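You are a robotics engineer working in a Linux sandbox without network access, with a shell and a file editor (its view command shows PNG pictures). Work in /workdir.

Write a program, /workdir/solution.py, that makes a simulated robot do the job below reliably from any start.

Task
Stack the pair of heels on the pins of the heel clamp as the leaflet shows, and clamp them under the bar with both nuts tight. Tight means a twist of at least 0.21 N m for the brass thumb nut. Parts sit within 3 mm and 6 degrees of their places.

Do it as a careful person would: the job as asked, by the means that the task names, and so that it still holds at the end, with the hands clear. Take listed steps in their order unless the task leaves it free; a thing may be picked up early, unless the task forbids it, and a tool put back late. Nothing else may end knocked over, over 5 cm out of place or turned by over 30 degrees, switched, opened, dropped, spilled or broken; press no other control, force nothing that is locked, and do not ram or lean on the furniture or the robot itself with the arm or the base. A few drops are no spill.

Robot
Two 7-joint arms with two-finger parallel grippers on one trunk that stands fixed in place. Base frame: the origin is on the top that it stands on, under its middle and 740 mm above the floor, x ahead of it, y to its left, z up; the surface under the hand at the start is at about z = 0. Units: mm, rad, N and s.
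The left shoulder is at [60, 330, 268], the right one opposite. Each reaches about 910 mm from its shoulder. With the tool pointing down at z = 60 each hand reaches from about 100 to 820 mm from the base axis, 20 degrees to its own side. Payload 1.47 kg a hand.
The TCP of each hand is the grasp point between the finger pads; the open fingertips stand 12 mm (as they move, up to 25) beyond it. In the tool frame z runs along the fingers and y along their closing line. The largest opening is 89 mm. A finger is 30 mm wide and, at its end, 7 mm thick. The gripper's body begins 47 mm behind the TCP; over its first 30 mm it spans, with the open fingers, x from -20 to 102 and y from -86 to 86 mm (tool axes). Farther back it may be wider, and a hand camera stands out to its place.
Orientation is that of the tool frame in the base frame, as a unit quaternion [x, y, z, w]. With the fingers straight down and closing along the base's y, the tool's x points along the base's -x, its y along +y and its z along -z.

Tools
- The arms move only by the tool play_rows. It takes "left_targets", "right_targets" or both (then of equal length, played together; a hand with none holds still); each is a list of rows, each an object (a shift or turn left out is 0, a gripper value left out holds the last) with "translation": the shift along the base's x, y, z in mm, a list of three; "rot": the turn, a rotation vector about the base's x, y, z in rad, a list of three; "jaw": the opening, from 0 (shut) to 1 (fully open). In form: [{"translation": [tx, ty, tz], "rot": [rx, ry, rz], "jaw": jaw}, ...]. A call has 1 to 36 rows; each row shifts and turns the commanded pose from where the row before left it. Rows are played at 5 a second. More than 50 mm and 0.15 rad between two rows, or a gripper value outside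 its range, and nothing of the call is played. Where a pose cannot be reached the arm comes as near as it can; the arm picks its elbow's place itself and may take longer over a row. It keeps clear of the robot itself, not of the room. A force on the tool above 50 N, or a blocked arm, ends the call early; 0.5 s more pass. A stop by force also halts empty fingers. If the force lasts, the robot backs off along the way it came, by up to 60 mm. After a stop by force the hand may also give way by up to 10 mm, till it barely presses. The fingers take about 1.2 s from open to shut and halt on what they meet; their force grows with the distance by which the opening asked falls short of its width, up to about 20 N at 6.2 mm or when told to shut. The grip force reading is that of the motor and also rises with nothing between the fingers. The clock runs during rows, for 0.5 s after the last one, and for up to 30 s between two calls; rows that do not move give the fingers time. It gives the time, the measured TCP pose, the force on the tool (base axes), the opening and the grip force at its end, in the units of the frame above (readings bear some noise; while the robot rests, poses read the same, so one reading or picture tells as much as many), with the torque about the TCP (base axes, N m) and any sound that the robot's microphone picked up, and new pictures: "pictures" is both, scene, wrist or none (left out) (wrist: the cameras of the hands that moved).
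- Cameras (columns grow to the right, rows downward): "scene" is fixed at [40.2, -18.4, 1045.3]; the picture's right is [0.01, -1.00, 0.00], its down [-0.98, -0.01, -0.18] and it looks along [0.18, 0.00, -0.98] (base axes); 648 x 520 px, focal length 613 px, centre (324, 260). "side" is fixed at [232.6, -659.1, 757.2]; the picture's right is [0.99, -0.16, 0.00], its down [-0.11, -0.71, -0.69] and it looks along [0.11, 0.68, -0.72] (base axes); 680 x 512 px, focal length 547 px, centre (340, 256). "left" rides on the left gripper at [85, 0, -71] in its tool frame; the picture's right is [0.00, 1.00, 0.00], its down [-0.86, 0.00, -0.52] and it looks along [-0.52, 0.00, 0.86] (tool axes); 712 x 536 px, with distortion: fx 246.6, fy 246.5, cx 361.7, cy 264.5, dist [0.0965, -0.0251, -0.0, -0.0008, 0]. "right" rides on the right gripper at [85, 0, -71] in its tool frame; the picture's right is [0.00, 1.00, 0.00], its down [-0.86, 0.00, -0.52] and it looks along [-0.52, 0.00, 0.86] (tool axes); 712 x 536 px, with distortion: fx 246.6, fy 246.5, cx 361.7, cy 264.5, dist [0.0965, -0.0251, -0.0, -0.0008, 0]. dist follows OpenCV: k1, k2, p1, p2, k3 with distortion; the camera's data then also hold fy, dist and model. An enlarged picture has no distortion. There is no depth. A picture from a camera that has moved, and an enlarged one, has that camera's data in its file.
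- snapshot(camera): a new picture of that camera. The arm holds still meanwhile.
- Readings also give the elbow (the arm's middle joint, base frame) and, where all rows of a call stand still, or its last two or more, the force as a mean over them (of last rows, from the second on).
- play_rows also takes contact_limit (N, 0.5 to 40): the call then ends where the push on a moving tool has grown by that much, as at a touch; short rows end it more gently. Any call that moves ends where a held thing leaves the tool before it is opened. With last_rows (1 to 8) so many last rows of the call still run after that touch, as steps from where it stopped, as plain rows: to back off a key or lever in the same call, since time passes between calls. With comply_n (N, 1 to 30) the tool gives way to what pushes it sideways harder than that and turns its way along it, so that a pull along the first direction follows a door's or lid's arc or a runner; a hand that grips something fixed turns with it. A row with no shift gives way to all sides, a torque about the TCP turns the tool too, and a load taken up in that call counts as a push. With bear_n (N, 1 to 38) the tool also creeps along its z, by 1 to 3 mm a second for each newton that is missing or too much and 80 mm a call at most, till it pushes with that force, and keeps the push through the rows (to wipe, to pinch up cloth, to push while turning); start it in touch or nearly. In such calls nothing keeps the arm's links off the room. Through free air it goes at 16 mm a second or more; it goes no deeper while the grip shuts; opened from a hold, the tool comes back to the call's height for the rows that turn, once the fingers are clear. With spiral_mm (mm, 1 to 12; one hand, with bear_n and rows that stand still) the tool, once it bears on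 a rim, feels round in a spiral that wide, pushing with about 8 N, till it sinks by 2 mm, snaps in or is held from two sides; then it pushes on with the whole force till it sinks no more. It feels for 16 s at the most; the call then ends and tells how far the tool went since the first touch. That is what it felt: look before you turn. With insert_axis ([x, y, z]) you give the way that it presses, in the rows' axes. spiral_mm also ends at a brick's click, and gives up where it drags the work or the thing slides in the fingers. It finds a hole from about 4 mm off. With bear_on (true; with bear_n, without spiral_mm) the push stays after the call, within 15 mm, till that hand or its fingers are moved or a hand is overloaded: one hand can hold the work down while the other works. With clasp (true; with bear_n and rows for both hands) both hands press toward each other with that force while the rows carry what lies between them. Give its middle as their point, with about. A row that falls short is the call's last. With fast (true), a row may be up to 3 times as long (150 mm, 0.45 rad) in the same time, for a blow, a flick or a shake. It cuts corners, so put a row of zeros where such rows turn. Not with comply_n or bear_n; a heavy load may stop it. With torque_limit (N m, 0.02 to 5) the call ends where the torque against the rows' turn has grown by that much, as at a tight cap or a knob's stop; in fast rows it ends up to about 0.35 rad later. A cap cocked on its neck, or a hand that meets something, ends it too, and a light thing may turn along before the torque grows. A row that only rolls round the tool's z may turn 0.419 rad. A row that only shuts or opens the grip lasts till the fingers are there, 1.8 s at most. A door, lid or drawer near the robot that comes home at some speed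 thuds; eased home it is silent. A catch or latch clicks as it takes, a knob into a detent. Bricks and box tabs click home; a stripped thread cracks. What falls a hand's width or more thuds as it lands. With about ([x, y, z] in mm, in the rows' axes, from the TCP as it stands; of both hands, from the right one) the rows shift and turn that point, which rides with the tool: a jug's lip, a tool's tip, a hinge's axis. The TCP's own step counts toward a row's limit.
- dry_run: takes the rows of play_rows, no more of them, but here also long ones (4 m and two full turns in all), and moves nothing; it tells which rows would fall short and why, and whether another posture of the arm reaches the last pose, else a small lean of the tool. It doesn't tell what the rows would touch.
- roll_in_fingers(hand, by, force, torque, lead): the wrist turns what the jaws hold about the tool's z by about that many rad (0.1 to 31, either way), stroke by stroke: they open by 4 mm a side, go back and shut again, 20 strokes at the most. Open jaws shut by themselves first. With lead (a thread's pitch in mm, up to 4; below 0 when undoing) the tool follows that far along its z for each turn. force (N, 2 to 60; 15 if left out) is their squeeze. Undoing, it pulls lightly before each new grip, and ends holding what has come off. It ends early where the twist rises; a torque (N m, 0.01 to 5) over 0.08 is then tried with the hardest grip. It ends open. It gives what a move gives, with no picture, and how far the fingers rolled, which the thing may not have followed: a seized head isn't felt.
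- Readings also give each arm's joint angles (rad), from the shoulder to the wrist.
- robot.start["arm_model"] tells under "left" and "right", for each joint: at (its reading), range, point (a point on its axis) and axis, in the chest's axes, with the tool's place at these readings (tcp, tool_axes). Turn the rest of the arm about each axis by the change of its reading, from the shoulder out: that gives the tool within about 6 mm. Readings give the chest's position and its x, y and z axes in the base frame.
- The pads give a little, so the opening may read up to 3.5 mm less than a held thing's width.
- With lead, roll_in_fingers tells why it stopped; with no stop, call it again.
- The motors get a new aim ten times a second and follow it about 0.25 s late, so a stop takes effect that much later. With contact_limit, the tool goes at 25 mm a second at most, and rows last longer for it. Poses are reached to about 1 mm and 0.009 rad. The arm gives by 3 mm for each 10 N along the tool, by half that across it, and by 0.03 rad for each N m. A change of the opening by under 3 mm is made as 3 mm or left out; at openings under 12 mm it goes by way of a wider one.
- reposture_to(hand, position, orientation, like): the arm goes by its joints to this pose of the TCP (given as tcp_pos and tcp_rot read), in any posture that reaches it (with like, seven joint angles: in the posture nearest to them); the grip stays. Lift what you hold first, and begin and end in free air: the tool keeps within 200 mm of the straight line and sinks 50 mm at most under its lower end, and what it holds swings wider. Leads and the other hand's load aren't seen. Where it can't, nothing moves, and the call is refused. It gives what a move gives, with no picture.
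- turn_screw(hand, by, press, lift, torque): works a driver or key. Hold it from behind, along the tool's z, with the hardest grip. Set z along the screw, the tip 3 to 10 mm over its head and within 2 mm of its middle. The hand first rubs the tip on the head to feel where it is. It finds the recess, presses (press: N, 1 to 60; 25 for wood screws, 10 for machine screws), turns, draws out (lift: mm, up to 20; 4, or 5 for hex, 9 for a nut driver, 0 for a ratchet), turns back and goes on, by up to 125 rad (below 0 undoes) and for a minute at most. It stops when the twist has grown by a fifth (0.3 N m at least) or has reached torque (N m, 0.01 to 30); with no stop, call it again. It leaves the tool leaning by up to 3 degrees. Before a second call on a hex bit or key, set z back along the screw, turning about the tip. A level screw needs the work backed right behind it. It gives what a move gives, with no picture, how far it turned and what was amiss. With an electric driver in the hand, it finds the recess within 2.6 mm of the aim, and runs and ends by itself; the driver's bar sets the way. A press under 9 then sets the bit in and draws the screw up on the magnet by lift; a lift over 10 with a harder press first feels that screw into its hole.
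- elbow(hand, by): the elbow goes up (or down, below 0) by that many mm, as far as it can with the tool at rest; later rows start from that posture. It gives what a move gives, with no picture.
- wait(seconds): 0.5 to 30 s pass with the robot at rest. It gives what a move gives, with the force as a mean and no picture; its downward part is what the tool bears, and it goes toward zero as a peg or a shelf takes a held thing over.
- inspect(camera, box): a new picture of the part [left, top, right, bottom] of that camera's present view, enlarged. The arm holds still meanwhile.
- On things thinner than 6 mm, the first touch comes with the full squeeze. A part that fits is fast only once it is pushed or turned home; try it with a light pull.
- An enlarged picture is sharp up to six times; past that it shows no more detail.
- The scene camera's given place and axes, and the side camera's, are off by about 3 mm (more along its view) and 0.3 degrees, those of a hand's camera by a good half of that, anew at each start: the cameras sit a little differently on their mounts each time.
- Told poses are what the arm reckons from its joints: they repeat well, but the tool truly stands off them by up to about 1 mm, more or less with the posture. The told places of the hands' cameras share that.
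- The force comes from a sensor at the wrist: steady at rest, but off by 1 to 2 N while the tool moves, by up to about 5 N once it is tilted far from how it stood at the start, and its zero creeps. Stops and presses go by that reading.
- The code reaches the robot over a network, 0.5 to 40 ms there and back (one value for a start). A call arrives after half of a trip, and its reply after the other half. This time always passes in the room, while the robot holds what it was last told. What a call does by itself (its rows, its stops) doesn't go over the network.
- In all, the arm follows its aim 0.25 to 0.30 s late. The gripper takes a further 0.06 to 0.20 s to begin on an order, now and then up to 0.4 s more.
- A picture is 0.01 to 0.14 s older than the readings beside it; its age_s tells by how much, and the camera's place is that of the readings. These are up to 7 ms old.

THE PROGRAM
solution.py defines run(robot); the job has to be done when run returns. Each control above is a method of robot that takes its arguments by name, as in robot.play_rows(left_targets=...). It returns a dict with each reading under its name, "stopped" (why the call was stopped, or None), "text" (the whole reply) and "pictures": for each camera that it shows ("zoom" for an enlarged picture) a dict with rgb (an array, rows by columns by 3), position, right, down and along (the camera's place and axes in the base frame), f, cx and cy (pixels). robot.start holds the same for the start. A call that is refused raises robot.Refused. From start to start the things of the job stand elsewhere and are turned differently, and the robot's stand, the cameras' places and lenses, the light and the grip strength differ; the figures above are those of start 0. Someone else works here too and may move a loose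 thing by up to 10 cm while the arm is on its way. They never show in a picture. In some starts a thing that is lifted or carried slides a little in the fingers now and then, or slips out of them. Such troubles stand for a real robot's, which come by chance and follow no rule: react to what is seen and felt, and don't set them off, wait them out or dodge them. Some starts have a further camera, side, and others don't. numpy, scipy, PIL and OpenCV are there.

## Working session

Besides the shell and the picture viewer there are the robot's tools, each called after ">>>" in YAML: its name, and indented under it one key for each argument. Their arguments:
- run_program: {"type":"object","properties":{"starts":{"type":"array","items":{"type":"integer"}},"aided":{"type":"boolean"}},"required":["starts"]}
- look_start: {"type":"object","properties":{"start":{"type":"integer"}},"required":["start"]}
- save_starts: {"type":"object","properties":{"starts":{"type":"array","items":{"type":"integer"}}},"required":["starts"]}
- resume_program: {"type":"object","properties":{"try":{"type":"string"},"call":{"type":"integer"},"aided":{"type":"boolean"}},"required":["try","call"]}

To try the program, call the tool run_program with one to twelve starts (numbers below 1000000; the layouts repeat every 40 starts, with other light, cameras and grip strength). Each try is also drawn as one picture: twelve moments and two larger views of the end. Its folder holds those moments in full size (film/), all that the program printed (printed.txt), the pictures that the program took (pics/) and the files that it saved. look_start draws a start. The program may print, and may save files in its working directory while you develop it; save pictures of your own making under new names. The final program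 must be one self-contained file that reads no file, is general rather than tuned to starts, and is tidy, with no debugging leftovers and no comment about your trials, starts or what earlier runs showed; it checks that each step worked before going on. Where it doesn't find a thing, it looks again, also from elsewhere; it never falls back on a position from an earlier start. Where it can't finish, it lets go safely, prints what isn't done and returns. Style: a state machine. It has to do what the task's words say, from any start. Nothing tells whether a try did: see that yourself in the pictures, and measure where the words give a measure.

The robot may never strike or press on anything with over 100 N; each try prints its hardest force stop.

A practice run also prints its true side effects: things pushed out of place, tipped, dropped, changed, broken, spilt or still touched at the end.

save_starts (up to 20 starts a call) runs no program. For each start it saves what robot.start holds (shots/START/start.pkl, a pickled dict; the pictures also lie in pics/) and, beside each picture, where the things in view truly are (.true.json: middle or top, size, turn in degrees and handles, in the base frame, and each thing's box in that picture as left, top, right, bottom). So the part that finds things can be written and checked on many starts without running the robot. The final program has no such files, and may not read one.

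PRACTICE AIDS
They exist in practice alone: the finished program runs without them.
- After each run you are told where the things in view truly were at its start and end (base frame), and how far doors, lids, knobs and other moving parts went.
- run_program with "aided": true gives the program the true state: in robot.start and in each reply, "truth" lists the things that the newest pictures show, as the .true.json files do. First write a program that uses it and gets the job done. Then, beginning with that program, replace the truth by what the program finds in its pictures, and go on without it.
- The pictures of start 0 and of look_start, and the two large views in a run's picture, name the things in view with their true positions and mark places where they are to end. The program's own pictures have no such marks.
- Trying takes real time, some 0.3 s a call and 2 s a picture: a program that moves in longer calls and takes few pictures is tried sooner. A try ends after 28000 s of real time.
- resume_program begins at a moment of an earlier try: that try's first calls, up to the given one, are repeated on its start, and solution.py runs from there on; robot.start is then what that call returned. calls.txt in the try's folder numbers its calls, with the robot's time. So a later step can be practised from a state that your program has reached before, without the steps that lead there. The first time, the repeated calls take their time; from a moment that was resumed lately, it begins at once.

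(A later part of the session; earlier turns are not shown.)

```bash
cd /workdir && cat src/h_grips.py src/i_bench.py src/g_find.py
```

```text
# --------------------------------------------------------------------------- grips

TIP_GAP = 1.5           # the fingertips stay this far above what a part lies on
RELEASE = 8.0           # the fingers open by this much to let go
MOST_TILT = 0.45        # a part that leans more has to be set upright first
HOVER = 100.0           # from this far off a part is examined
NUT_GRIP_WIDTH = 2 * WHEEL_RADIUS * np.cos(np.pi / 12)
WHEEL_MIDDLE = np.array([0.0, 0.0, (HUB_HEIGHT + NUT_HEIGHT) / 2])
BODY_POINTS = np.vstack([box_points((-36, -55, -120), (36, 55, -46)), box_points((-70, -20, -118), (-60, 20, -78)),
                         box_points((70, -22, -95), (110, 22, -60))])


@dataclass
class Grip:
    held: np.ndarray    # the part's pose in the tool frame
    width: float
    cost: float

    def tool(self, frame):
        """The tool's pose with the part at a pose."""
        return frame @ inverse(self.held)


def grip_at(middle, heading, lean, slide, width, cost, up=UP, floor=0.0):
    """A grip about a point of a part, as deep as it may be without going below a floor along up."""
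    tool = pointing_down(middle, heading, lean) @ pose((slide, 0, 0))
    height = (apply(tool, finger_points(width)) @ up).min() - floor
    return Grip(inverse(tool @ pose((0, 0, (TIP_GAP - height) / (tool[:3, 2] @ up)))), width, cost)


def upright_grips(kind, floor=0.0, steep=False):
    """The grips on a part that lies the right way up, the best first; steep ones serve only to move it aside."""
    if kind is NUT:
        lines = [(WHEEL_MIDDLE, heading, NUT_GRIP_WIDTH, 0.0) for heading in (np.arange(12) + 0.5) * np.pi / 6]
        stances = ((0.2, 0, 1.2), (0.35, 2, 2.2), (0.5, 4, 3.5))
    elif kind is BAR:
        offsets = ((8, 0.0), (25, 1.5), (-15, 2.0)) + steep * ((55, 3.0), (-55, 3.0), (80, 4.0), (-80, 4.0), (105, 5.0), (-105, 5.0))
        lines = [((side * offset, 0, BAR_HEIGHT / 2), heading, BAR_WIDTH, cost)
                 for heading, side in ((0, 1), (np.pi, -1)) for offset, cost in offsets]
        stances = ((0.17, 0, 1.5), (0.35, 0, 3.0))
    else:
        length, width = (kind.high - kind.low)[1::-1]
        lines = [((0, kind.middle[1], LAYER / 2), heading, length, 0.0) for heading in (0, np.pi)]
        lines += [((0, -2, LAYER / 2), heading, width, 0.7) for heading in (np.pi / 2, -np.pi / 2)]
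        stances = ((0, 7, 0.9), (0.17, 5, 1.5), (0.35, 7, 3.0), (0.5, 9, 4.5)) + steep * ((0.65, 10, 5.0), (0.8, 10, 6.0))
    stances = [(0, 0, 0.0)] + [(way * lean, way * slide, cost) for way in (1, -1) for lean, slide, cost in stances]
    grips = [grip_at(middle, heading, lean, slide, width, cost + more, floor=floor)
             for middle, heading, width, cost in lines for lean, slide, more in stances]
    return sorted(grips, key=lambda grip: grip.cost)


def righting_grips(frame):
    """The grips on a nut that has fallen over: across its wheel, with the closing line level."""
    up, tilt = frame[2, :3], tilt_of(frame)
    heading = np.arctan2(up[1], up[0])
    floor = (NUT.shape.corners() @ up).min()
    return [grip_at(WHEEL_MIDDLE, heading + turn, -way * (tilt - share), 0, NUT_GRIP_WIDTH, 2 * share, up, floor)
            for share in (0.0, 0.25, 0.5, 0.75) if share < tilt for turn, way in ((0, 1), (np.pi, -1))]


def hand_is_clear(tool, openings, solids):
    """Whether the gripper has room at a pose, at each opening and on its last stretch there."""
    fingers = np.vstack([finger_points(opening) for opening in openings])
    fingers = apply(tool, np.vstack([fingers, fingers - 12 * UP]))
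    body = apply(tool, BODY_POINTS)
    return (fingers[:, 2].min() > -0.5 and body[:, 2].min() > 15
            and all(solid.gap(fingers, 2.5).min() > -0.5 and solid.gap(body).min() > 8 for solid in solids))


def carrying_pose(kind, grip, tool):
    """The pose straight above a tool pose at which the hand and its part clear everything on the bench."""
    points = apply(tool, np.vstack([finger_points(grip.width), kind.points(grip.held)]))
    return shifted(tool, UP * max(TRAVEL_HEIGHT + 12 - points[:, 2].min(), 20.0))


def departure(kind, grip, tool):
    """The poses by which a hand leaves with a part: up off what it lies on, then back along the fingers."""
    lifted = shifted(tool, UP * 10)
    return [lifted, lifted @ pose(UP * (carrying_pose(kind, grip, tool) - lifted)[2, 3] / tool[2, 2])]


def levelled(frame, about):
    """A frame turned upright by the shortest way."""
    return turned(frame, unit(np.cross(frame[:3, 2], UP)) * tilt_of(frame), about)


def resting_goals(part, grip, spots):
    """Costs and poses for setting a part down upright, or nearly so, on one of some spots (cost, place, turn)."""
    goals = []
    level = grip.tool(levelled(part.frame, part.middle))
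    lean = np.arccos(np.clip(-level[2, 2], -1, 1))
    for (cost, spot, turn), tilt in itertools.product(spots, (0.0, 0.2, 0.4, 0.55)):
        if tilt == 0 or (tilt < lean and part.kind is NUT):
            tool = turned(level, unit(np.cross(UP, level[:3, 2])) * tilt, part.middle)
            tool = turned(tool, UP * turn, part.middle)
            frame = tool @ grip.held
            lowest = min(part.kind.shape.corners(frame)[:, 2].min(), apply(tool, finger_points(grip.width))[:, 2].min() - 1)
            goals.append((cost + 6 * tilt, shifted(frame, spot - np.r_[apply(frame, part.kind.middle)[:2], lowest])))
    return sorted(goals, key=lambda goal: goal[0])


@dataclass
class Placing:
    """How a hand brings a part that it holds down to a goal."""
    goal: np.ndarray
    run: Run
    cost: float


def plan_placing(room, hand, kind, grip, goals, solids, near, budget=np.inf):
    """The cheapest way to one of some goals (pairs of a cost and a pose of the part), or None."""
    planner, best = Planner(hand, room, PARKED, kind.points(grip.held)), None
    for cost, goal in goals:
        tool = grip.tool(goal)
        if cost + 0.4 < budget and hand_is_clear(tool, (grip.width, grip.width + RELEASE), solids):
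            run = planner.run([carrying_pose(kind, grip, tool), tool], near)
            if run is not None and cost + run.cost < budget:
                best, budget = Placing(goal, run, cost + run.cost), min(cost + run.cost, cost + 1.2)
    return best


@dataclass
class Plan:
    """How a hand takes up a part so that it can bring it to a goal."""
    hand: str
    grip: Grip
    opening: float
    run: Run
    cost: float


def plan_transfer(arms, part, grips, goals, solids):
    """The cheapest plan that takes a part by one of some grips to one of goals(grip), or None."""
    best = None
    for grip, hand in itertools.product(sorted(grips, key=lambda grip: grip.cost), HANDS):
        cost = grip.cost + (0.0 if arms.is_parked(OTHER[hand]) else 0.6)
        budget = np.inf if best is None else best.cost
        if cost + 0.9 > budget or any(by == hand and is_near(grip.held, held, 2.0, 0.08) for by, held in part.failed_grips):
            continue
        tool = grip.tool(part.frame)
        margin = next((gap for gap in (14, 10, 7) if hand_is_clear(tool, (grip.width, grip.width + gap), solids)), None)
        if margin is None:
            continue
        run = Planner(hand, arms.room, PARKED).run([tool @ pose(-HOVER * UP), tool, *departure(part.kind, grip, tool)],
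                                                   None if arms.is_parked(hand) else arms.joints(hand))
        if run is None:
            continue
        cost += run.cost + (14 - margin) / 6
        placing = plan_placing(arms.room, hand, part.kind, grip, goals(grip), solids, run.last, budget - cost)
        if placing is not None:
            best = Plan(hand, grip, grip.width + margin, run, cost + placing.cost)
    return best


@dataclass
class Stroke:
    """How a hand turns a nut: clockwise from a yaw through an angle, beginning in a posture above it."""
    hand: str
    grip: Grip
    yaw: float
    angle: float
    posture: np.ndarray
    cost: float

    def tool(self, nut, height=0.0):
        """The tool's pose at the stroke's beginning, with the nut at a pose."""
        return self.grip.tool(flat_pose(*nut[:3, 3] + UP * height, self.yaw))


def plan_stroke(arms, hand, seat):
    """The best stroke of a hand for a nut on its way down to a seat, or None."""
    planner, best = arms.planner(hand), None
    angles = np.arange(19) * np.pi / 12
    lengths = np.arange(3, len(angles), 3)      # whole eighths of a turn
    for grip in upright_grips(NUT, floor=1.5):
        if abs(wrap(np.arctan2(*grip.held[0, 1::-1]) - angles[1])) > 0.1:
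            continue
        if best is not None and best.cost < grip.cost + 1.5:
            break
        for yaw in np.arange(12) * np.pi / 6:
            tools = [grip.tool(flat_pose(*seat[:3, 3], yaw - angle)) for angle in angles]
            costs, ways, gaps = planner.runs([shifted(tools[0], UP * 60), shifted(tools[0], UP * 30)] + tools)
            totals = grip.cost + costs[:, None] + crowding(gaps[:, 2 + lengths] - 2) + 4 / angles[lengths]
            if totals.size and totals.min() < (99 if best is None else best.cost):
                way, length = np.unravel_index(totals.argmin(), totals.shape)
                best = Stroke(hand, grip, yaw, angles[lengths[length]], ways[way, 0], totals.min())
    return best


# --------------------------------------------------------------------------- the bench

STATIONS = tuple(flat_pose(side * STATION_X, 0, PLATE_TOP) for side in (1, -1))

# The leaflet's steps in their order: what goes on, and its seats in the clamp's frame.
STEPS = (*((kind, [shifted(station, UP * LAYER * layer) for station in STATIONS])
           for layer, kind in enumerate(HEELS)),
         (BAR, [flat_pose(0, 0, POST_TOP)]),
         (NUT, [flat_pose(side * STUD_X, 0, POST_TOP + BAR_HEIGHT) for side in (1, -1)]))


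def surroundings(kind, frame, margin):
    return apply(frame, box_points(kind.low - margin * np.array([1, 1, 0.3]), kind.high + margin * np.array([1, 1, 0.3])))


def turned_like(kind, frame, model):
    """Of the poses in which a thing looks the same, the one that is turned most like a model."""
    period = {BAR: np.pi, NUT: np.pi / 6}.get(kind, 2 * np.pi)
    turn = yaw_of(inverse(frame) @ model)
    return frame @ flat_pose(0, 0, 0, turn - wrap(turn, period))


def best_fit(kind, guesses, view, spread, solids, axes=np.eye(3), enough=0.9):
    """The best of the fits from some guesses; a fit that is borne out well enough ends the search."""
    best = Fit(guesses[0])
    for guess in guesses:
        found = fit(kind.shape, guess, view, spread, 5.0, solids, axes)
        found = fit(kind.shape, found.frame, view, spread, 2.0, solids, axes)
        best = max(best, found, key=lambda one: one.support)
        if best.support > enough:
            break
    return best


def measured(thing, view, solids):
    """A fit of a thing that lies about where it was sighted, level or propped up on something."""
    kind, frame, middle = thing.kind, thing.frame, thing.middle
    if kind not in PARTS:
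        return best_fit(kind, [frame], view, (8, 8, 1.5, 0.004, 0.004, 0.05), solids)
    if kind is NUT:
        rests = [shifted(rest, UP * (middle[2] - 15)) for rest in kind.rests]
        guesses = [guess for _, guess in search(view, kind.shape, rests, middle, 14, 0.8, None, 8)[:8]]
    else:
        tilts = [side * 0.1 * frame[:3, 1] for side in (1, -1)] if kind is BAR else np.c_[circle(0.22, count=6), np.zeros(6)]
        guesses = [turned(levelled(frame, middle), tilt, middle) for tilt in (np.zeros(3), *tilts)]
    return best_fit(kind, [frame] + guesses, view, (6, 6, 6, 0.15, 0.15, 0.15), solids)


class Bench:
    """What is known to lie on the bench and to sit on the clamp."""

    def __init__(self, arms):
        self.arms = arms
        self.things = []
        self.mounted = []       # (kind, seat) of each part on the clamp
        self.middle = -130.0    # the y of the work place, in front of the leaflet

    def sighted(self, *kinds):
        return [thing for thing in self.things if thing.kind in kinds]

    @property
    def clamp(self):
        return self.sighted(CLAMP)[0]

    def count_mounted(self, kind):
        return sum(mounted is kind for mounted, _ in self.mounted)

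    def missing(self, kind):
        return kind.count - len(self.sighted(kind)) - self.count_mounted(kind)

    def next_step(self):
        """The first kind of part that still has open seats, and those seats."""
        for kind, seats in STEPS:
            seats = [seat for seat in seats if not any(seat is taken for _, taken in self.mounted)]
            if seats:
                return kind, seats
        return None, []

    def seat_of(self, part):
        """The open seat that a part sits on (a nut: anywhere on the thread above it), or None."""
        for seat in self.next_step()[1]:
            offset = inverse(self.clamp.frame @ seat) @ turned_like(part.kind, part.frame, self.clamp.frame)
            if part.kind is NUT:
                offset = flat_pose(0, 0, -np.clip(offset[2, 3], 0, THREAD_TOP - seat[2, 3])) @ offset
                offset = offset @ flat_pose(0, 0, 0, -yaw_of(offset))
            if is_near(offset, np.eye(4), 2.2, 0.07):
                return seat
        return None

    def mount(self, part, seat):
        self.things.remove(part)
        self.mounted.append((part.kind, seat))

    def assembly(self):
        """The clamp's shape with what is mounted on it."""
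        shape = Shape().add(CLAMP.shape, np.eye(4), 1.0)
        for kind, seat in self.mounted:
            shape.add(kind.shape, seat, 0.0 if kind is NUT else 0.4)
        return shape

    def solids(self, *left_out):
        solids = []
        for thing in self.things:
            if thing not in left_out:
                solids += self.assembly().placed_solids(thing.frame) if thing.kind is CLAMP else thing.solids()
        return solids

    def screens(self, *left_out):
        """The solids that may hide something."""
        return self.solids(*left_out, *self.sighted(*BOARDS)) + self.arms.load_solids()

    def model(self, kind):
        """A kind of thing as it looks by now."""
        return replace(CLAMP, shape=self.assembly()) if kind is CLAMP else kind

    def is_new(self, one):
        """Whether a sighting is not just a known thing seen again, or seen as something else."""
        if one.kind not in PARTS:
            return all(norm(one.middle - two.middle) > 100 for two in self.sighted(CLAMP, *BOARDS))
        solids = [solid for part in self.sighted(*PARTS) for solid in part.solids()]
        for clamp, (kind, seat) in itertools.product(self.sighted(CLAMP), self.mounted):
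            solids += kind.shape.placed_solids(clamp.frame @ seat)
        return (all(solid.gap(one.middle) > 0 for solid in solids)
                and all(norm(one.middle - two.middle) > 20 for two in self.sighted(one.kind)))

    def is_mark(self, one):
        """Whether a sighting is one of the heel marks on the clamp's plate, taken for a lift."""
        return one.kind is WIDE and any(is_near(one.frame, clamp.frame @ station, 30.0, 0.15) and self.seat_of(one) is None
                                        for clamp in self.sighted(CLAMP) for station in STATIONS)

    def measure(self, camera, thing):
        """Bring a thing's pose up to date from a close picture.  Gives whether the picture bears it out."""
        view = self.arms.look(camera, surroundings(thing.kind, thing.frame, 15))
        screens = self.screens(thing)
        found = measured(replace(thing, kind=self.model(thing.kind)), view, screens)
        if found.support < thing.kind.proof or found.seen < 0.4:
            return False
        if thing.kind in HEELS and tint_share(view, thing.kind, found.frame, screens) < 0.4:
            return False
        thing.frame, thing.score = turned_like(thing.kind, found.frame, thing.frame), found.support
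        return True

    def scan(self, camera, low, high, kinds=(CLAMP, *BOARDS, *PARTS), heights=(0.0,)):
        """Look over a part of the bench for missing things, and then closely at each that seems to be there."""
        view = self.arms.look(camera, box_points((*low, 0), (*high, 0)))
        for kind in filter(self.missing, kinds):
            least = 0.55 if kind in BOARDS else 0.42
            for one in sightings_in(view, self.model(kind), low, high, self.screens(), heights)[:kind.count + 2]:
                one.kind = kind
                if self.missing(kind) and one.score > least and self.is_new(one):
                    if self.measure(camera, one) and self.is_new(one):
                        self.things.append(one)
                    self.things = [thing for thing in self.things if not self.is_mark(thing)]
        self.arms.room.take_in(np.array([thing.middle for thing in self.things] + [np.zeros(3)]), 200.0)

    def overlook(self, place, height, headings):
        """Bring a hand's camera over a place, from the first heading that allows it.  Gives that hand, or None."""
        arms = self.arms
        hands = list(arms.loads) or HANDS
        for back, heading in itertools.product((0, 70, 140), headings):
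            tool = pointing_down((*place + back * np.array([np.cos(heading), np.sin(heading)]), height), heading)
            runs = {hand: arms.planner(hand).run([tool], arms.joints(hand)) for hand in hands}
            costs = {hand: run.cost + 0.5 * arms.is_parked(hand) for hand, run in runs.items() if run}
            if costs:
                hand = min(costs, key=costs.get)
                arms.go(hand, runs[hand].first)
                return hand
        return None

    def survey(self, offsets=(-290, 0, 290), x=320.0, headings=(0.0, 0.6, -0.6)):
        """Bring a camera over one stretch of the bench after another; yields the camera and the stretch."""
        for y in self.middle + np.array(offsets):
            hand = self.overlook(np.array([x, y]), 300.0, headings)
            if hand is not None:
                yield hand, (x - 270, y - 200), (x + 180, y + 200)

    def outlooks(self, place):
        """Like survey: first about a place, if one is given, and then over all the bench from other sides."""
        if place is not None:
            for turn in (0.0, 1.3, -1.3):
                hand = self.overlook(place, 230.0, turn + np.array([0.0, 0.5, -0.5]))
                if hand is not None:
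                    yield hand, place - 150, place + 150
        yield from self.survey((150, -150, -450, 400), 260.0)
        for hand in HANDS:
            if hand not in self.arms.loads:
                self.arms.park(hand)
        for camera, y, x in itertools.product(sorted(set(self.arms.lenses) - set(HANDS)), (-300, 0, 300, -600), (350, 50)):
            yield camera, (x - 150, self.middle + y - 150), (x + 150, self.middle + y + 150)
        yield from self.survey((-290, 0, 290), 300.0, (1.2, -1.2, 0.6, -0.6))

    def locate_clamp(self, camera):
        """Bring the clamp's pose up to date from a close picture.  Gives whether the picture bears it out."""
        view = self.arms.look(camera, surroundings(CLAMP, self.clamp.frame, 5))
        found = fit(self.assembly(), self.clamp.frame, view, (3, 3, 1.5, 0.003, 0.003, 0.02), 3.0,
                    self.screens(self.clamp))
        if found.support < CLAMP.proof or found.seen < 0.4:
            return False
        self.clamp.frame = found.frame
        return True

    def free_spots(self, part):
        """Costs, places and turns at which a part has room about it, on the bench or on a board."""
        spots = np.array(list(itertools.product(np.arange(180, 400, 20.0), self.middle + np.arange(-380, 381, 20.0), [4.0])))
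        from_robot = np.min([norm(spots[:, :2] - (60, y)) for y in (-330, 0, 330)], 0)
        outline = (part.kind.points(levelled(part.frame, part.middle)) - part.middle) * (1, 1, 0)
        solids, chosen = self.solids(part, *self.sighted(*BOARDS)) + self.arms.room.solids, []
        for turn in (0, 0.8, -0.8, 1.6, -1.6, np.pi):
            points = spots[:, None] + outline @ rotation(UP * turn).T
            room = np.min([solid.gap(points + UP * height).min(1) for solid in solids for height in (0, 8)], 0)
            places = spots * (1, 1, 0)
            for board in self.sighted(*BOARDS):
                gaps = (np.abs(apply(inverse(board.frame), points)) - board.kind.high)[..., :2].max(2)
                on_board = gaps.max(1) < 0
                room = np.minimum(room, np.where(on_board, 99, gaps.min(1)))
                places[on_board, 2] = LAYER
            costs = (norm(spots - part.middle) / 400 + abs(turn) / 4 + np.maximum(240 - from_robot, 0) / 30
                     + np.maximum(40 - room, 0) / 20 + 99 * (room < 18))
            for _ in range(3):
                best = costs.argmin()
                if costs[best] < 99:
                    chosen.append((costs[best], places[best], turn))
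                costs = costs + 99 * (norm(spots - spots[best]) < 70)
        return chosen


# --------------------------------------------------------------------------- finding things

@dataclass(eq=False)
class Sighting:
    kind: Kind
    frame: np.ndarray
    score: float
    failed_grips: list = field(default_factory=list)

    @property
    def middle(self):
        return apply(self.frame, self.kind.middle)

    def solids(self):
        return self.kind.shape.placed_solids(self.frame)


def tint_share(view, kind, frame, solids=()):
    """The share of a thing's face that has its kind's colour."""
    points = kind.middle + (kind.high - kind.low) * 0.28 * np.random.default_rng(0).uniform(-1, 1, (40, 3))
    points = apply(frame, points)
    shown = view.shows(points, solids)
    return kind.tint(view.colours(points[None, shown])).mean() if shown.sum() >= 10 else 0.0


def sightings_near(view, kind, centre, radius, solids=(), height=0.0):
    """The things of a kind that a picture seems to show about a place, the likeliest first."""
    found = []
    cell = max(kind.cell, view.pixel_size(np.r_[centre[:2], 0]))
    guesses = search(view, kind.shape, [shifted(rest, UP * height) for rest in kind.rests], centre, radius, cell, kind.tint)
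    spread = (6, 6, 5 if kind in PARTS else 1.5, kind.lean, kind.lean, 0.2)
    for score, guess in guesses[:4]:
        if score < 0.55 * guesses[0][0] or (kind in PARTS and tint_share(view, kind, guess, solids) < 0.4):
            continue
        result = fit(kind.shape, guess, view, spread, 2.5 * cell, solids)
        found.append(Sighting(kind, result.frame, result.support * min(1.0, 0.35 + result.seen)))
    return distinct(found)


def distinct(sightings):
    """The sightings by their scores, without those that a better one accounts for."""
    kept = []
    for one in sorted(sightings, key=lambda sighting: -sighting.score):
        if all(norm((one.middle - two.middle)[:2]) > min(one.kind.radius, two.kind.radius) for two in kept):
            kept.append(one)
    return kept


def sightings_in(view, kind, low, high, solids=(), heights=(0.0,)):
    """The things of a kind that a picture seems to show in a part of the bench."""
    radius = 75.0 if kind.radius < 50 else 150.0
    counts = np.ceil((np.array(high) - low) / (2 * radius)).astype(int)
    tiles = itertools.product(*(a + (np.arange(n) + 0.5) * (b - a) / n for a, b, n in zip(low, high, counts)))
    return distinct([one for tile, height in itertools.product(tiles, heights)
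                     for one in sightings_near(view, kind, np.array(tile), radius, solids, height)])
```

```bash
cd /workdir && cat src/e_things.py src/d_vision.py
```

```text
# --------------------------------------------------------------------------- the things

LAYER = 8.0
PLATE_TOP, PIN_TOP, POST_TOP, STUD_TOP = 14.0, 41.8, 46.0, 69.0
THREAD_TOP, PITCH = 64.0, 1.25      # a nut slides over the stud's plain end down to the thread
STATION_X, PIN_X, STUD_X = 44.0, 11.0, 105.0
BAR_HEIGHT, BAR_WIDTH = 10.0, 24.0
NUT_HEIGHT, HUB_HEIGHT, WHEEL_RADIUS, HUB_RADIUS = 17.0, 6.0, 15.0, 8.0
HEEL_BREAST = -24.0


def heel_outline(half_width):
    """A heel from above, about the point between its holes: the round back toward +y."""
    angles = np.linspace(0, np.pi, 25)
    back = np.column_stack([half_width * np.cos(angles), (half_width + 2) * np.sin(angles)])
    corner = np.array([(0, 2), (0.6, 0.6), (2, 0)]) + (0.88 - half_width, HEEL_BREAST)
    return np.vstack([back, corner, corner[::-1] * (-1, 1)])


def lift_shape(half_width):
    shape = Shape().prism(heel_outline(half_width), 0, LAYER)
    for side in (1, -1):
        shape.marking(circle(3.0, (side * PIN_X, 0), 12), LAYER)
    return shape


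def tip_shape():
    return Shape().prism(heel_outline(22.0), 0, LAYER - 0.7)


def bar_shape():
    end = np.array([(118, -11.85), (119.85, -10), (119.85, 10), (118, 11.85)])
    shape = Shape(5.0).prism(np.vstack([end, -end]), 0, BAR_HEIGHT)
    for side in (1, -1):
        shape.marking(circle(4.9, (side * STUD_X, 0), 16), BAR_HEIGHT)
    return shape


def nut_shape():
    star = circle(1.0) * np.tile([WHEEL_RADIUS, 13.85], 12)[:, None]
    shape = Shape().prism(star, HUB_HEIGHT, NUT_HEIGHT, (1.0, 0.5, 1.0), core=circle(14.0))
    shape.prism(circle(HUB_RADIUS), 0, HUB_HEIGHT, (1.0, 1.0, 0.3))
    return shape.marking(circle(4.4, count=16), NUT_HEIGHT).marking(circle(4.4, count=16), 0, -UP)


def clamp_shape():
    shape = Shape(5.0).prism(rectangle(-124.7, 124.7, -44.7, 44.7), 1, PLATE_TOP - 1, (0.2, 0.2, 0.4))
    for side in (1, -1):
        shape.marking(heel_outline(31.0) + (side * STATION_X, 0), PLATE_TOP)
        shape.prism(circle(9.0, (side * STUD_X, 0)), PLATE_TOP, POST_TOP, (0.0, 0.5, 1.0))
        shape.prism(circle(4.0, (side * STUD_X, 0)), POST_TOP, STUD_TOP - 1, (0.0, 0.6, 0.0))
        for pin in (side * STATION_X + PIN_X, side * STATION_X - PIN_X):
            shape.prism(circle(2.5, (pin, 0)), PLATE_TOP, PIN_TOP - 1.5, (0.0, 0.7, 0.0))
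            shape.marking(circle(1.35, (pin, 0), 6), PIN_TOP, weight=0.7)
    return shape


def board_shape(length, width):
    return Shape(6.0).prism(rectangle(-length / 2, length / 2, -width / 2, width / 2), 0, LAYER)


def fingertip_shape():
    """The outline that the open fingertips show to the hand's camera, in the tool frame."""
    shape, face = Shape(1.7), (1.0, 0.0, 0.0)
    for side in (1, -1):
        for start, end in (((15.5, 51.7, 8.7), (15.5, 51.7, -0.3)), ((14.75, 47.5, 11.23), (14.75, 50.8, 11.23)),
                           ((-10.5, 44.5, 11.03), (11.5, 44.5, 11.03)), ((-14.5, 44.5, 8), (-14.5, 44.5, -16))):
            shape.line(np.multiply(start, (1, side, 1)), np.multiply(end, (1, side, 1)), face, face, 1.0, 1.0)
    return shape


def tint(warmth, yellowness, red):
    """A test for colours by their ranges of log(red / green), log(green / blue) and red."""
    def test(colours):
        r, g, b = np.moveaxis(colours + 4.0, -1, 0)
        measures = zip((np.log(r / g), np.log(g / b), r), (warmth, yellowness, red))
        return np.all([(low < measure) & (measure < high) for measure, (low, high) in measures], 0)
    return test


def brass_tint(colours):
    return tint((0.0, 0.6), (0.68, 9), (45, 999))(colours) | tint((-0.08, 0.2), (0.2, 9), (190, 999))(colours) | (colours[..., 0] > 241)


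def level_rests(height, period, count):
    return [flat_pose(0, 0, height, yaw) for yaw in np.arange(count) * period / count]


def tumbled_rests(shape, height, tilts, count):
    """Poses of a shape tipped toward every side, with its lowest point at a height and its middle over the origin."""
    rests = []
    for tilt, heading in itertools.product(tilts, np.arange(count) * 2 * np.pi / count):
        rest = pose(matrix=rotation(UP * heading) @ rotation((0, tilt, 0)))
        corners = shape.corners(rest)
        rests.append(shifted(rest, (*-corners.mean(0)[:2], height - corners[:, 2].min())))
    return rests


@dataclass(eq=False)
class Kind:
    """A kind of thing: how it looks, how it may lie and how many there are."""
    name: str
    shape: Shape
    tint: object
    rests: list
    count: int = 2
    cell: float = 1.6       # the step in which pictures are searched for it
    lean: float = 0.12      # how far it may well lean out of its resting pose
    proof: float = 0.62     # the share of its edges that a close picture has to bear out

    def __post_init__(self):
        corners = self.shape.corners()
        self.low, self.high = corners.min(0), corners.max(0)
        self.middle = (self.low + self.high) / 2
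        self.radius = norm(corners - self.middle).max()

    def points(self, frame):
        """Points all over the box about a thing at a pose."""
        counts = np.ceil((self.high - self.low) / 60).astype(int) + 1
        return apply(frame, list(itertools.product(*map(np.linspace, self.low, self.high, counts))))

    def squeezed(self, direction, share):
        """The same thing shortened to a share along a direction."""
        squeeze = pose(matrix=np.eye(3) - (1 - share) * np.outer(direction, direction))
        return replace(self, shape=Shape().add(self.shape, squeeze, 1.0))


HEEL_RESTS = level_rests(5.0, 2 * np.pi, 48)
WIDE = Kind("wide lift", lift_shape(29.0), tint((0.04, 0.38), (0.12, 0.56), (40, 999)), HEEL_RESTS)
MEDIUM = Kind("medium lift", lift_shape(26.5), tint((0.5, 1.3), (-0.1, 0.45), (25, 999)), HEEL_RESTS)
NARROW = Kind("narrow lift", lift_shape(24.0), tint((0.25, 0.62), (0.1, 0.6), (25, 190)), HEEL_RESTS)
TIP = Kind("rubber tip", tip_shape(), tint((-0.12, 0.28), (-0.18, 0.24), (0, 90)), HEEL_RESTS)
BAR = Kind("bar", bar_shape(), tint((-0.1, 0.22), (-0.14, 0.23), (40, 999)), level_rests(5.0, np.pi, 90), 1, 2.2, 0.03)
NUT = Kind("thumb nut", nut_shape(), brass_tint,
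           level_rests(5.0, np.pi / 6, 3) + tumbled_rests(nut_shape(), 5.0, (0.8, np.pi / 2), 16), cell=1.1)
CLAMP = Kind("clamp", clamp_shape(), tint((-0.6, 0.03), (-0.1, 0.5), (20, 200)), level_rests(0.0, 2 * np.pi, 120),
             1, 2.4, 0.002, 0.48)
BOARDS = tuple(Kind("board", board_shape(*size), None, level_rests(0.0, np.pi, 90), 1, 3.5, 0.002)
               for size in ((250, 180), (260, 150)))
HEELS = (WIDE, MEDIUM, NARROW, TIP)
PARTS = (*HEELS, BAR, NUT)
FINGERTIPS = fingertip_shape()

# The leaflet leans on its stand; its frame lies under the middle of the sheet's lower edge.
LEAFLET_HALF_WIDTH, LEAFLET_DEPTH, LEAFLET_HEIGHT = 210.0, 150.0, 265.0


def leaflet_solid(x, y, half_width=LEAFLET_HALF_WIDTH):
    profile = [(0, 0), (LEAFLET_DEPTH + 45, 0), (LEAFLET_DEPTH + 45, LEAFLET_HEIGHT), (LEAFLET_DEPTH, LEAFLET_HEIGHT)]
    return Solid(profile, -half_width, half_width, pose((x, y, 0), rotation((np.pi / 2, 0, 0))))


def find_leaflet(views):
    """Where the leaflet's lower edge is, from the step from white to darker all round its sheet."""
    slope = unit(np.array([LEAFLET_DEPTH, 0, LEAFLET_HEIGHT]))
    across = np.array([0.0, 1.0, 0.0])
    rim = [(y * across + 2 * slope, slope) for y in np.linspace(-200, 200, 14)]
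    rim += [(side * LEAFLET_HALF_WIDTH * across + up * slope, -side * across)
            for side in (1, -1) for up in np.linspace(10, 200, 10)]
    points, inward = np.moveaxis(np.array(rim), 1, 0)
    places = np.array(list(itertools.product(np.arange(300, 580, 4.0), np.arange(-600, 500, 5.0), [0.0])))
    votes = np.zeros(len(places))
    for view in views:
        inner, outer = (places[:, None] + points + 5 * way * inward for way in (1, -1))
        light, dark = (view.colours(side, 2.0) + 10 for side in (inner, outer))
        white = (light[..., 2] > 0.68 * light.max(-1)) & (light[..., 2] > 100)
        step = np.clip(np.log(light[..., 2] / dark[..., 2]), -0.3, 0.3) / 0.3
        votes += ((np.where(white, step, -0.3) - 0.1) * view.frames(inner) * view.frames(outer)).sum(1)
    return (places[votes.argmax(), :2], votes.max()) if votes.max() > 5 else None


# --------------------------------------------------------------------------- vision

class Shape:
    """The edges of a thing and the solids that it fills, in its own frame."""

    def __init__(self, spacing=3.0):
        self.spacing = spacing
        self.solids = []
        self.edges = np.zeros((0, 4, 3))    # point, tangent and the normals of the two faces
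        self.weights = np.zeros((0, 2))     # as a silhouette, and with both faces in view

    def line(self, start, end, one, two, weight=1.0, crease=0.4):
        start, end = np.array(start, float), np.array(end, float)
        count = max(1, int(round(norm(end - start) / self.spacing)))
        points = start + (end - start) * (np.arange(count)[:, None] + 0.5) / count
        rows = [(point, unit(end - start), one, two) for point in points]
        self.edges = np.concatenate([self.edges, rows])
        self.weights = np.concatenate([self.weights, [(weight, weight * crease)] * count])
        return self

    def marking(self, outline, height, facing=UP, weight=1.0):
        """A figure drawn on a face, or the mouth of a hole."""
        for a, b in zip(outline, np.roll(outline, -1, 0)):
            self.line((*a, height), (*b, height), facing, facing, weight, 1.0)
        return self

    def prism(self, outline, bottom, top, weights=(1.0, 1.0, 1.0), core=None):
        """weights: of the lower rim, the upright edges and the upper rim; core: a convex outline within."""
        solid = Solid(outline, bottom, top)
        self.solids.append(solid if core is None else Solid(core, bottom, top))
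        sides = solid.normals[:-2]
        for a, b, side, before in zip(outline, np.roll(outline, -1, 0), sides, np.roll(sides, 1, 0)):
            self.line((*a, bottom), (*b, bottom), side, -UP, weights[0])
            self.line((*a, bottom), (*a, top), side, before, weights[1], 0.0)
            self.line((*a, top), (*b, top), side, UP, weights[2])
        return self

    def add(self, shape, frame, weight):
        """Take in another shape."""
        edges = shape.edges @ frame[:3, :3].T
        edges[:, 0] += frame[:3, 3]
        self.edges = np.concatenate([self.edges, edges])
        self.weights = np.concatenate([self.weights, shape.weights * weight])
        self.solids += shape.placed_solids(frame)
        return self

    def placed_solids(self, frame):
        return [solid.placed(frame) for solid in self.solids]

    def corners(self, frame=np.eye(4)):
        return apply(frame, np.vstack([solid.corners for solid in self.solids]))

    def seen_edges(self, frame, eye, most=1000):
        """Points, tangents and weights of the edges that the thing shows to an eye."""
        eye = apply(inverse(frame), eye)
        facing = np.einsum("nk,njk->nj", eye - self.edges[:, 0], self.edges[:, 2:]) > 0
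        weights = np.where(facing.all(1), self.weights[:, 1], self.weights[:, 0]) * facing.any(1)
        kept = np.nonzero(weights)[0]
        kept = kept[np.linspace(0, len(kept) - 1, min(len(kept), most)).astype(int)]
        edges, weights = self.edges[kept], weights[kept]
        free = np.ones(len(edges), bool)
        for solid in self.solids if len(self.solids) > 1 else ():
            free &= ~solid.crossed(eye, edges[:, 0], -0.25)
        return apply(frame, edges[free, 0]), edges[free, 1] @ frame[:3, :3].T, weights[free]


def camera_pose(picture):
    return pose(picture["position"], np.column_stack([picture["right"], picture["down"], picture["along"]]))


class View:
    """A picture, the pose of its camera and what stands in front of that camera."""

    def __init__(self, picture, frame, solids=(), capsules=None):
        self.levels = [np.asarray(picture["rgb"], np.float32)]
        for _ in range(4):
            self.levels.append(cv2.pyrDown(self.levels[-1]))
        self.levels[0] = cv2.GaussianBlur(self.levels[0], (0, 0), 0.7)
        self.size = np.array(self.levels[0].shape[1::-1])
        self.frame = frame
        self.focal = np.array([picture["f"], picture.get("fy", picture["f"])], float)
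        self.centre = np.array([picture["cx"], picture["cy"]], float)
        self.distortion = picture.get("dist", (0.0,) * 5)
        self.solids, self.capsules = list(solids), capsules

    @property
    def eye(self):
        return self.frame[:3, 3]

    def project(self, points):
        """Pixel places of points; those behind the camera land far outside the picture."""
        local = (points - self.eye) @ self.frame[:3, :3]
        x, y = np.moveaxis(local[..., :2] / np.maximum(local[..., 2:], 1.0), -1, 0)
        k1, k2, p1, p2, k3 = self.distortion
        r2 = np.minimum(x * x + y * y, 2.9)
        scale = 1 + r2 * (k1 + r2 * (k2 + r2 * k3))
        bent = np.stack([x * scale + 2 * p1 * x * y + p2 * (r2 + 2 * x * x),
                         y * scale + 2 * p2 * x * y + p1 * (r2 + 2 * y * y)], -1)
        return np.clip(self.centre + self.focal * bent, -1e4, 1e4)

    def frames(self, points, border=3):
        places = self.project(points)
        return ((places > border) & (places < self.size - border)).all(-1)

    def shows(self, points, solids=()):
        """Which points lie in the picture with nothing in front of them."""
        shown = self.frames(points)
        for solid in self.solids + list(solids):
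            shown &= ~solid.crossed(self.eye, points, 0.3)
        if self.capsules is not None:
            a, b, radii = self.capsules
            shown &= (segment_distance(self.eye, points[:, None], a, b) > radii).all(1)
        return shown

    def pixel_size(self, point):
        return max((point - self.eye) @ self.frame[:3, 2], 30.0) / self.focal[0]

    def colours(self, points, step=0.0):
        """The colours at a two-dimensional array of points, blurred to suit a step in mm."""
        pixels = step / self.pixel_size(points.reshape(-1, 3).mean(0))
        level = int(np.clip(np.log2(max(pixels, 1.0)) + 0.3, 0, len(self.levels) - 1))
        places = ((self.project(points) - 0.5) / 2 ** level).astype(np.float32)
        return cv2.remap(self.levels[level], places, None, cv2.INTER_LINEAR, borderMode=cv2.BORDER_REPLICATE)


def contrast_weight(contrast):
    """From 0 where the colour hardly changes to 1 at a plain edge."""
    return contrast ** 2 / (contrast ** 2 + 0.035 ** 2)


def edge_evidence(view, shape, frame, reach, solids):
    """For each edge point in view: its normal, and the offsets and strengths of the edges along that."""
    points, tangents, weights = shape.seen_edges(frame, view.eye)
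    whole = weights.sum()
    normals = np.cross(tangents, unit(points - view.eye))
    shown = view.shows(points, solids) & (norm(normals) > 0.2)
    points, tangents, normals, weights = points[shown], tangents[shown], unit(normals[shown]), weights[shown]
    if not len(points):
        return None
    step = max(reach / 7, 0.8 * view.pixel_size(frame[:3, 3]))
    offsets = step * np.arange(-9, 10)
    lines = points[:, None] + offsets[:, None] * normals[:, None]
    along = min(1.5 * step, 1.0)
    colours = np.mean([view.colours(lines + k * along * tangents[:, None], step) for k in (-1, 0, 1)], 0)
    slopes = norm(colours[:, 2:] - colours[:, :-2])
    before, here, after = slopes[:, :-2], slopes[:, 1:-1], slopes[:, 2:]
    peaks = (here > before) & (here >= after)
    places = offsets[2:-2] + step * np.where(peaks, (after - before) / (4 * here - 2 * after - 2 * before + 1e-6), 0)
    strengths = peaks * contrast_weight(here / (norm(colours[:, 2:-2]) + 60))
    strengths *= np.sqrt(here / (cv2.dilate(here, np.ones((1, 7))) + 1e-6))
    return points, normals, weights, places, strengths, step, weights.sum() / whole


@dataclass
class Fit:
    frame: np.ndarray
    support: float = 0.0        # the share of the edges in view that the picture bears out
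    seen: float = 0.0           # the share of the edges that is in view


def fit(shape, guess, view, spread, reach=4.0, solids=(), axes=np.eye(3)):
    """Move a shape from a guess onto the edges in a picture.

    spread: how far it may well lie from the guess, along and about some axes."""
    frame, freedoms = guess, np.kron(np.eye(2), axes)
    stiffness = freedoms / np.array(spread, float) ** 2 @ freedoms.T
    finest = max(0.5, 1.6 * view.pixel_size(guess[:3, 3]))
    for reach in np.geomspace(max(reach, finest), finest, 2 + int(1.5 * np.log2(max(reach / finest, 1)))):
        evidence = edge_evidence(view, shape, frame, reach, solids)
        if evidence is None:
            return Fit(frame)
        points, normals, weights, places, strengths, step, seen = evidence
        levers = np.column_stack([normals, np.cross(points - frame[:3, 3], normals)])
        strayed = np.r_[frame[:3, 3] - guess[:3, 3], rotation_vector(frame @ inverse(guess))]
        change = np.zeros(6)
        for width in np.maximum(np.linspace(0.55, 0.3, 4) * reach, step):
            shares = strengths * np.exp(-0.5 * ((places - (levers @ change)[:, None]) / width) ** 2)
            total = shares.sum(1)
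            aims = (shares * places).sum(1) / (total + 1e-9)
            trust = weights * total / (total + 0.2) / (2 * width) ** 2
            information = levers.T * trust @ levers + stiffness
            change = np.linalg.solve(information, levers.T @ (trust * aims) - stiffness @ strayed)
        frame = shifted(turned(frame, change[3:], frame[:3, 3]), change[:3])
    support = weights @ shares.max(1) / weights.sum()
    return Fit(frame, support, seen)


def edge_maps(colours, count=12):
    """For each of some directions a map of how well each cell shows an edge with that normal."""
    gx, gy = (cv2.Sobel(colours, cv2.CV_32F, dx, 1 - dx, scale=0.25) for dx in (1, 0))
    xx, yy, xy = (gx * gx).sum(2), (gy * gy).sum(2), (gx * gy).sum(2)
    size = np.sqrt(xx + yy)
    ridge = (size / (cv2.dilate(size, np.ones((3, 3))) + 1e-6)) ** 2
    scale = ridge * contrast_weight(0.6 * size / (norm(colours) + 60)) / (xx + yy + 1e-6)
    doubled = np.arange(count)[:, None, None] * 2 * np.pi / count
    return (scale * (np.cos(doubled) * (xx - yy) + np.sin(doubled) * 2 * xy)).astype(np.float32)


def search(view, shape, rests, centre, radius, cell, tint=None, variants=1):
    """Slide a shape, in each of its resting poses, over a level square about a centre.

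    tint tells which colours the thing may have.  Gives (score, pose) for the best places, with a
    number of variants of the pose for each."""
    height = np.mean([shape.corners(rest)[:, 2].min() for rest in rests[:3]]) + 8.0
    count = int(radius / cell)

    def level_grid(cells):
        steps = np.arange(-cells, cells + 1) * cell
        return np.dstack([*np.meshgrid(centre[0] + steps, centre[1] + steps), np.full((len(steps),) * 2, height)])

    grid = level_grid(count)
    allowed = view.frames(grid).astype(np.float32)
    if tint is not None:
        matches = tint(view.colours(grid, cell)).astype(np.float32)
        allowed *= np.clip(2.5 * cv2.blur(matches, (max(int(16 / cell), 1),) * 2), 0, 1)
    if allowed.max() < 0.9:
        return []
    outlines = []
    for rest in rests:
        points, tangents, weights = shape.seen_edges(shifted(rest, (*centre[:2], 0)), view.eye, 100)
        rays = points - view.eye
        flat = view.eye + rays * ((height - view.eye[2]) / rays[:, 2:])
        normals = np.cross(tangents, rays)
        outlines.append(((flat[:, :2] - centre[:2]) / cell, np.arctan2(normals[:, 1], normals[:, 0]), weights))
    half = int(min(max(np.abs(cells).max() for cells, _, _ in outlines), 150)) + 1
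    ground = level_grid(count + half)
    maps = edge_maps(view.colours(ground, cell)) * view.frames(ground)
    windows = np.lib.stride_tricks.sliding_window_view(maps, grid.shape[:2], axis=(1, 2))
    scores = []
    for cells, angles, weights in outlines:
        columns, rows = np.clip(np.rint(cells).astype(int) + half, 0, 2 * half).T
        shares = windows[np.rint(angles * len(maps) / np.pi).astype(int) % len(maps), rows, columns]
        scores.append(np.tensordot((weights / weights.sum()).astype(np.float32), shares, 1) * allowed)
    scores = np.array(scores)
    best = scores.max(0)
    found = []
    for row, column in zip(*np.nonzero((best == cv2.dilate(best, np.ones((int(24 / cell),) * 2))) & (best > 0.15))):
        near = np.s_[max(row - 3, 0):row + 4, max(column - 3, 0):column + 4]
        near_scores = scores[:, *near].reshape(len(rests), -1)
        for k in np.argsort(-near_scores.max(1))[:variants]:
            x, y, _ = grid[near].reshape(-1, 3)[near_scores[k].argmax()]
            found.append((near_scores[k].max(), shifted(rests[k], (x, y, 0))))
    return sorted(found, key=lambda item: -item[0])
```

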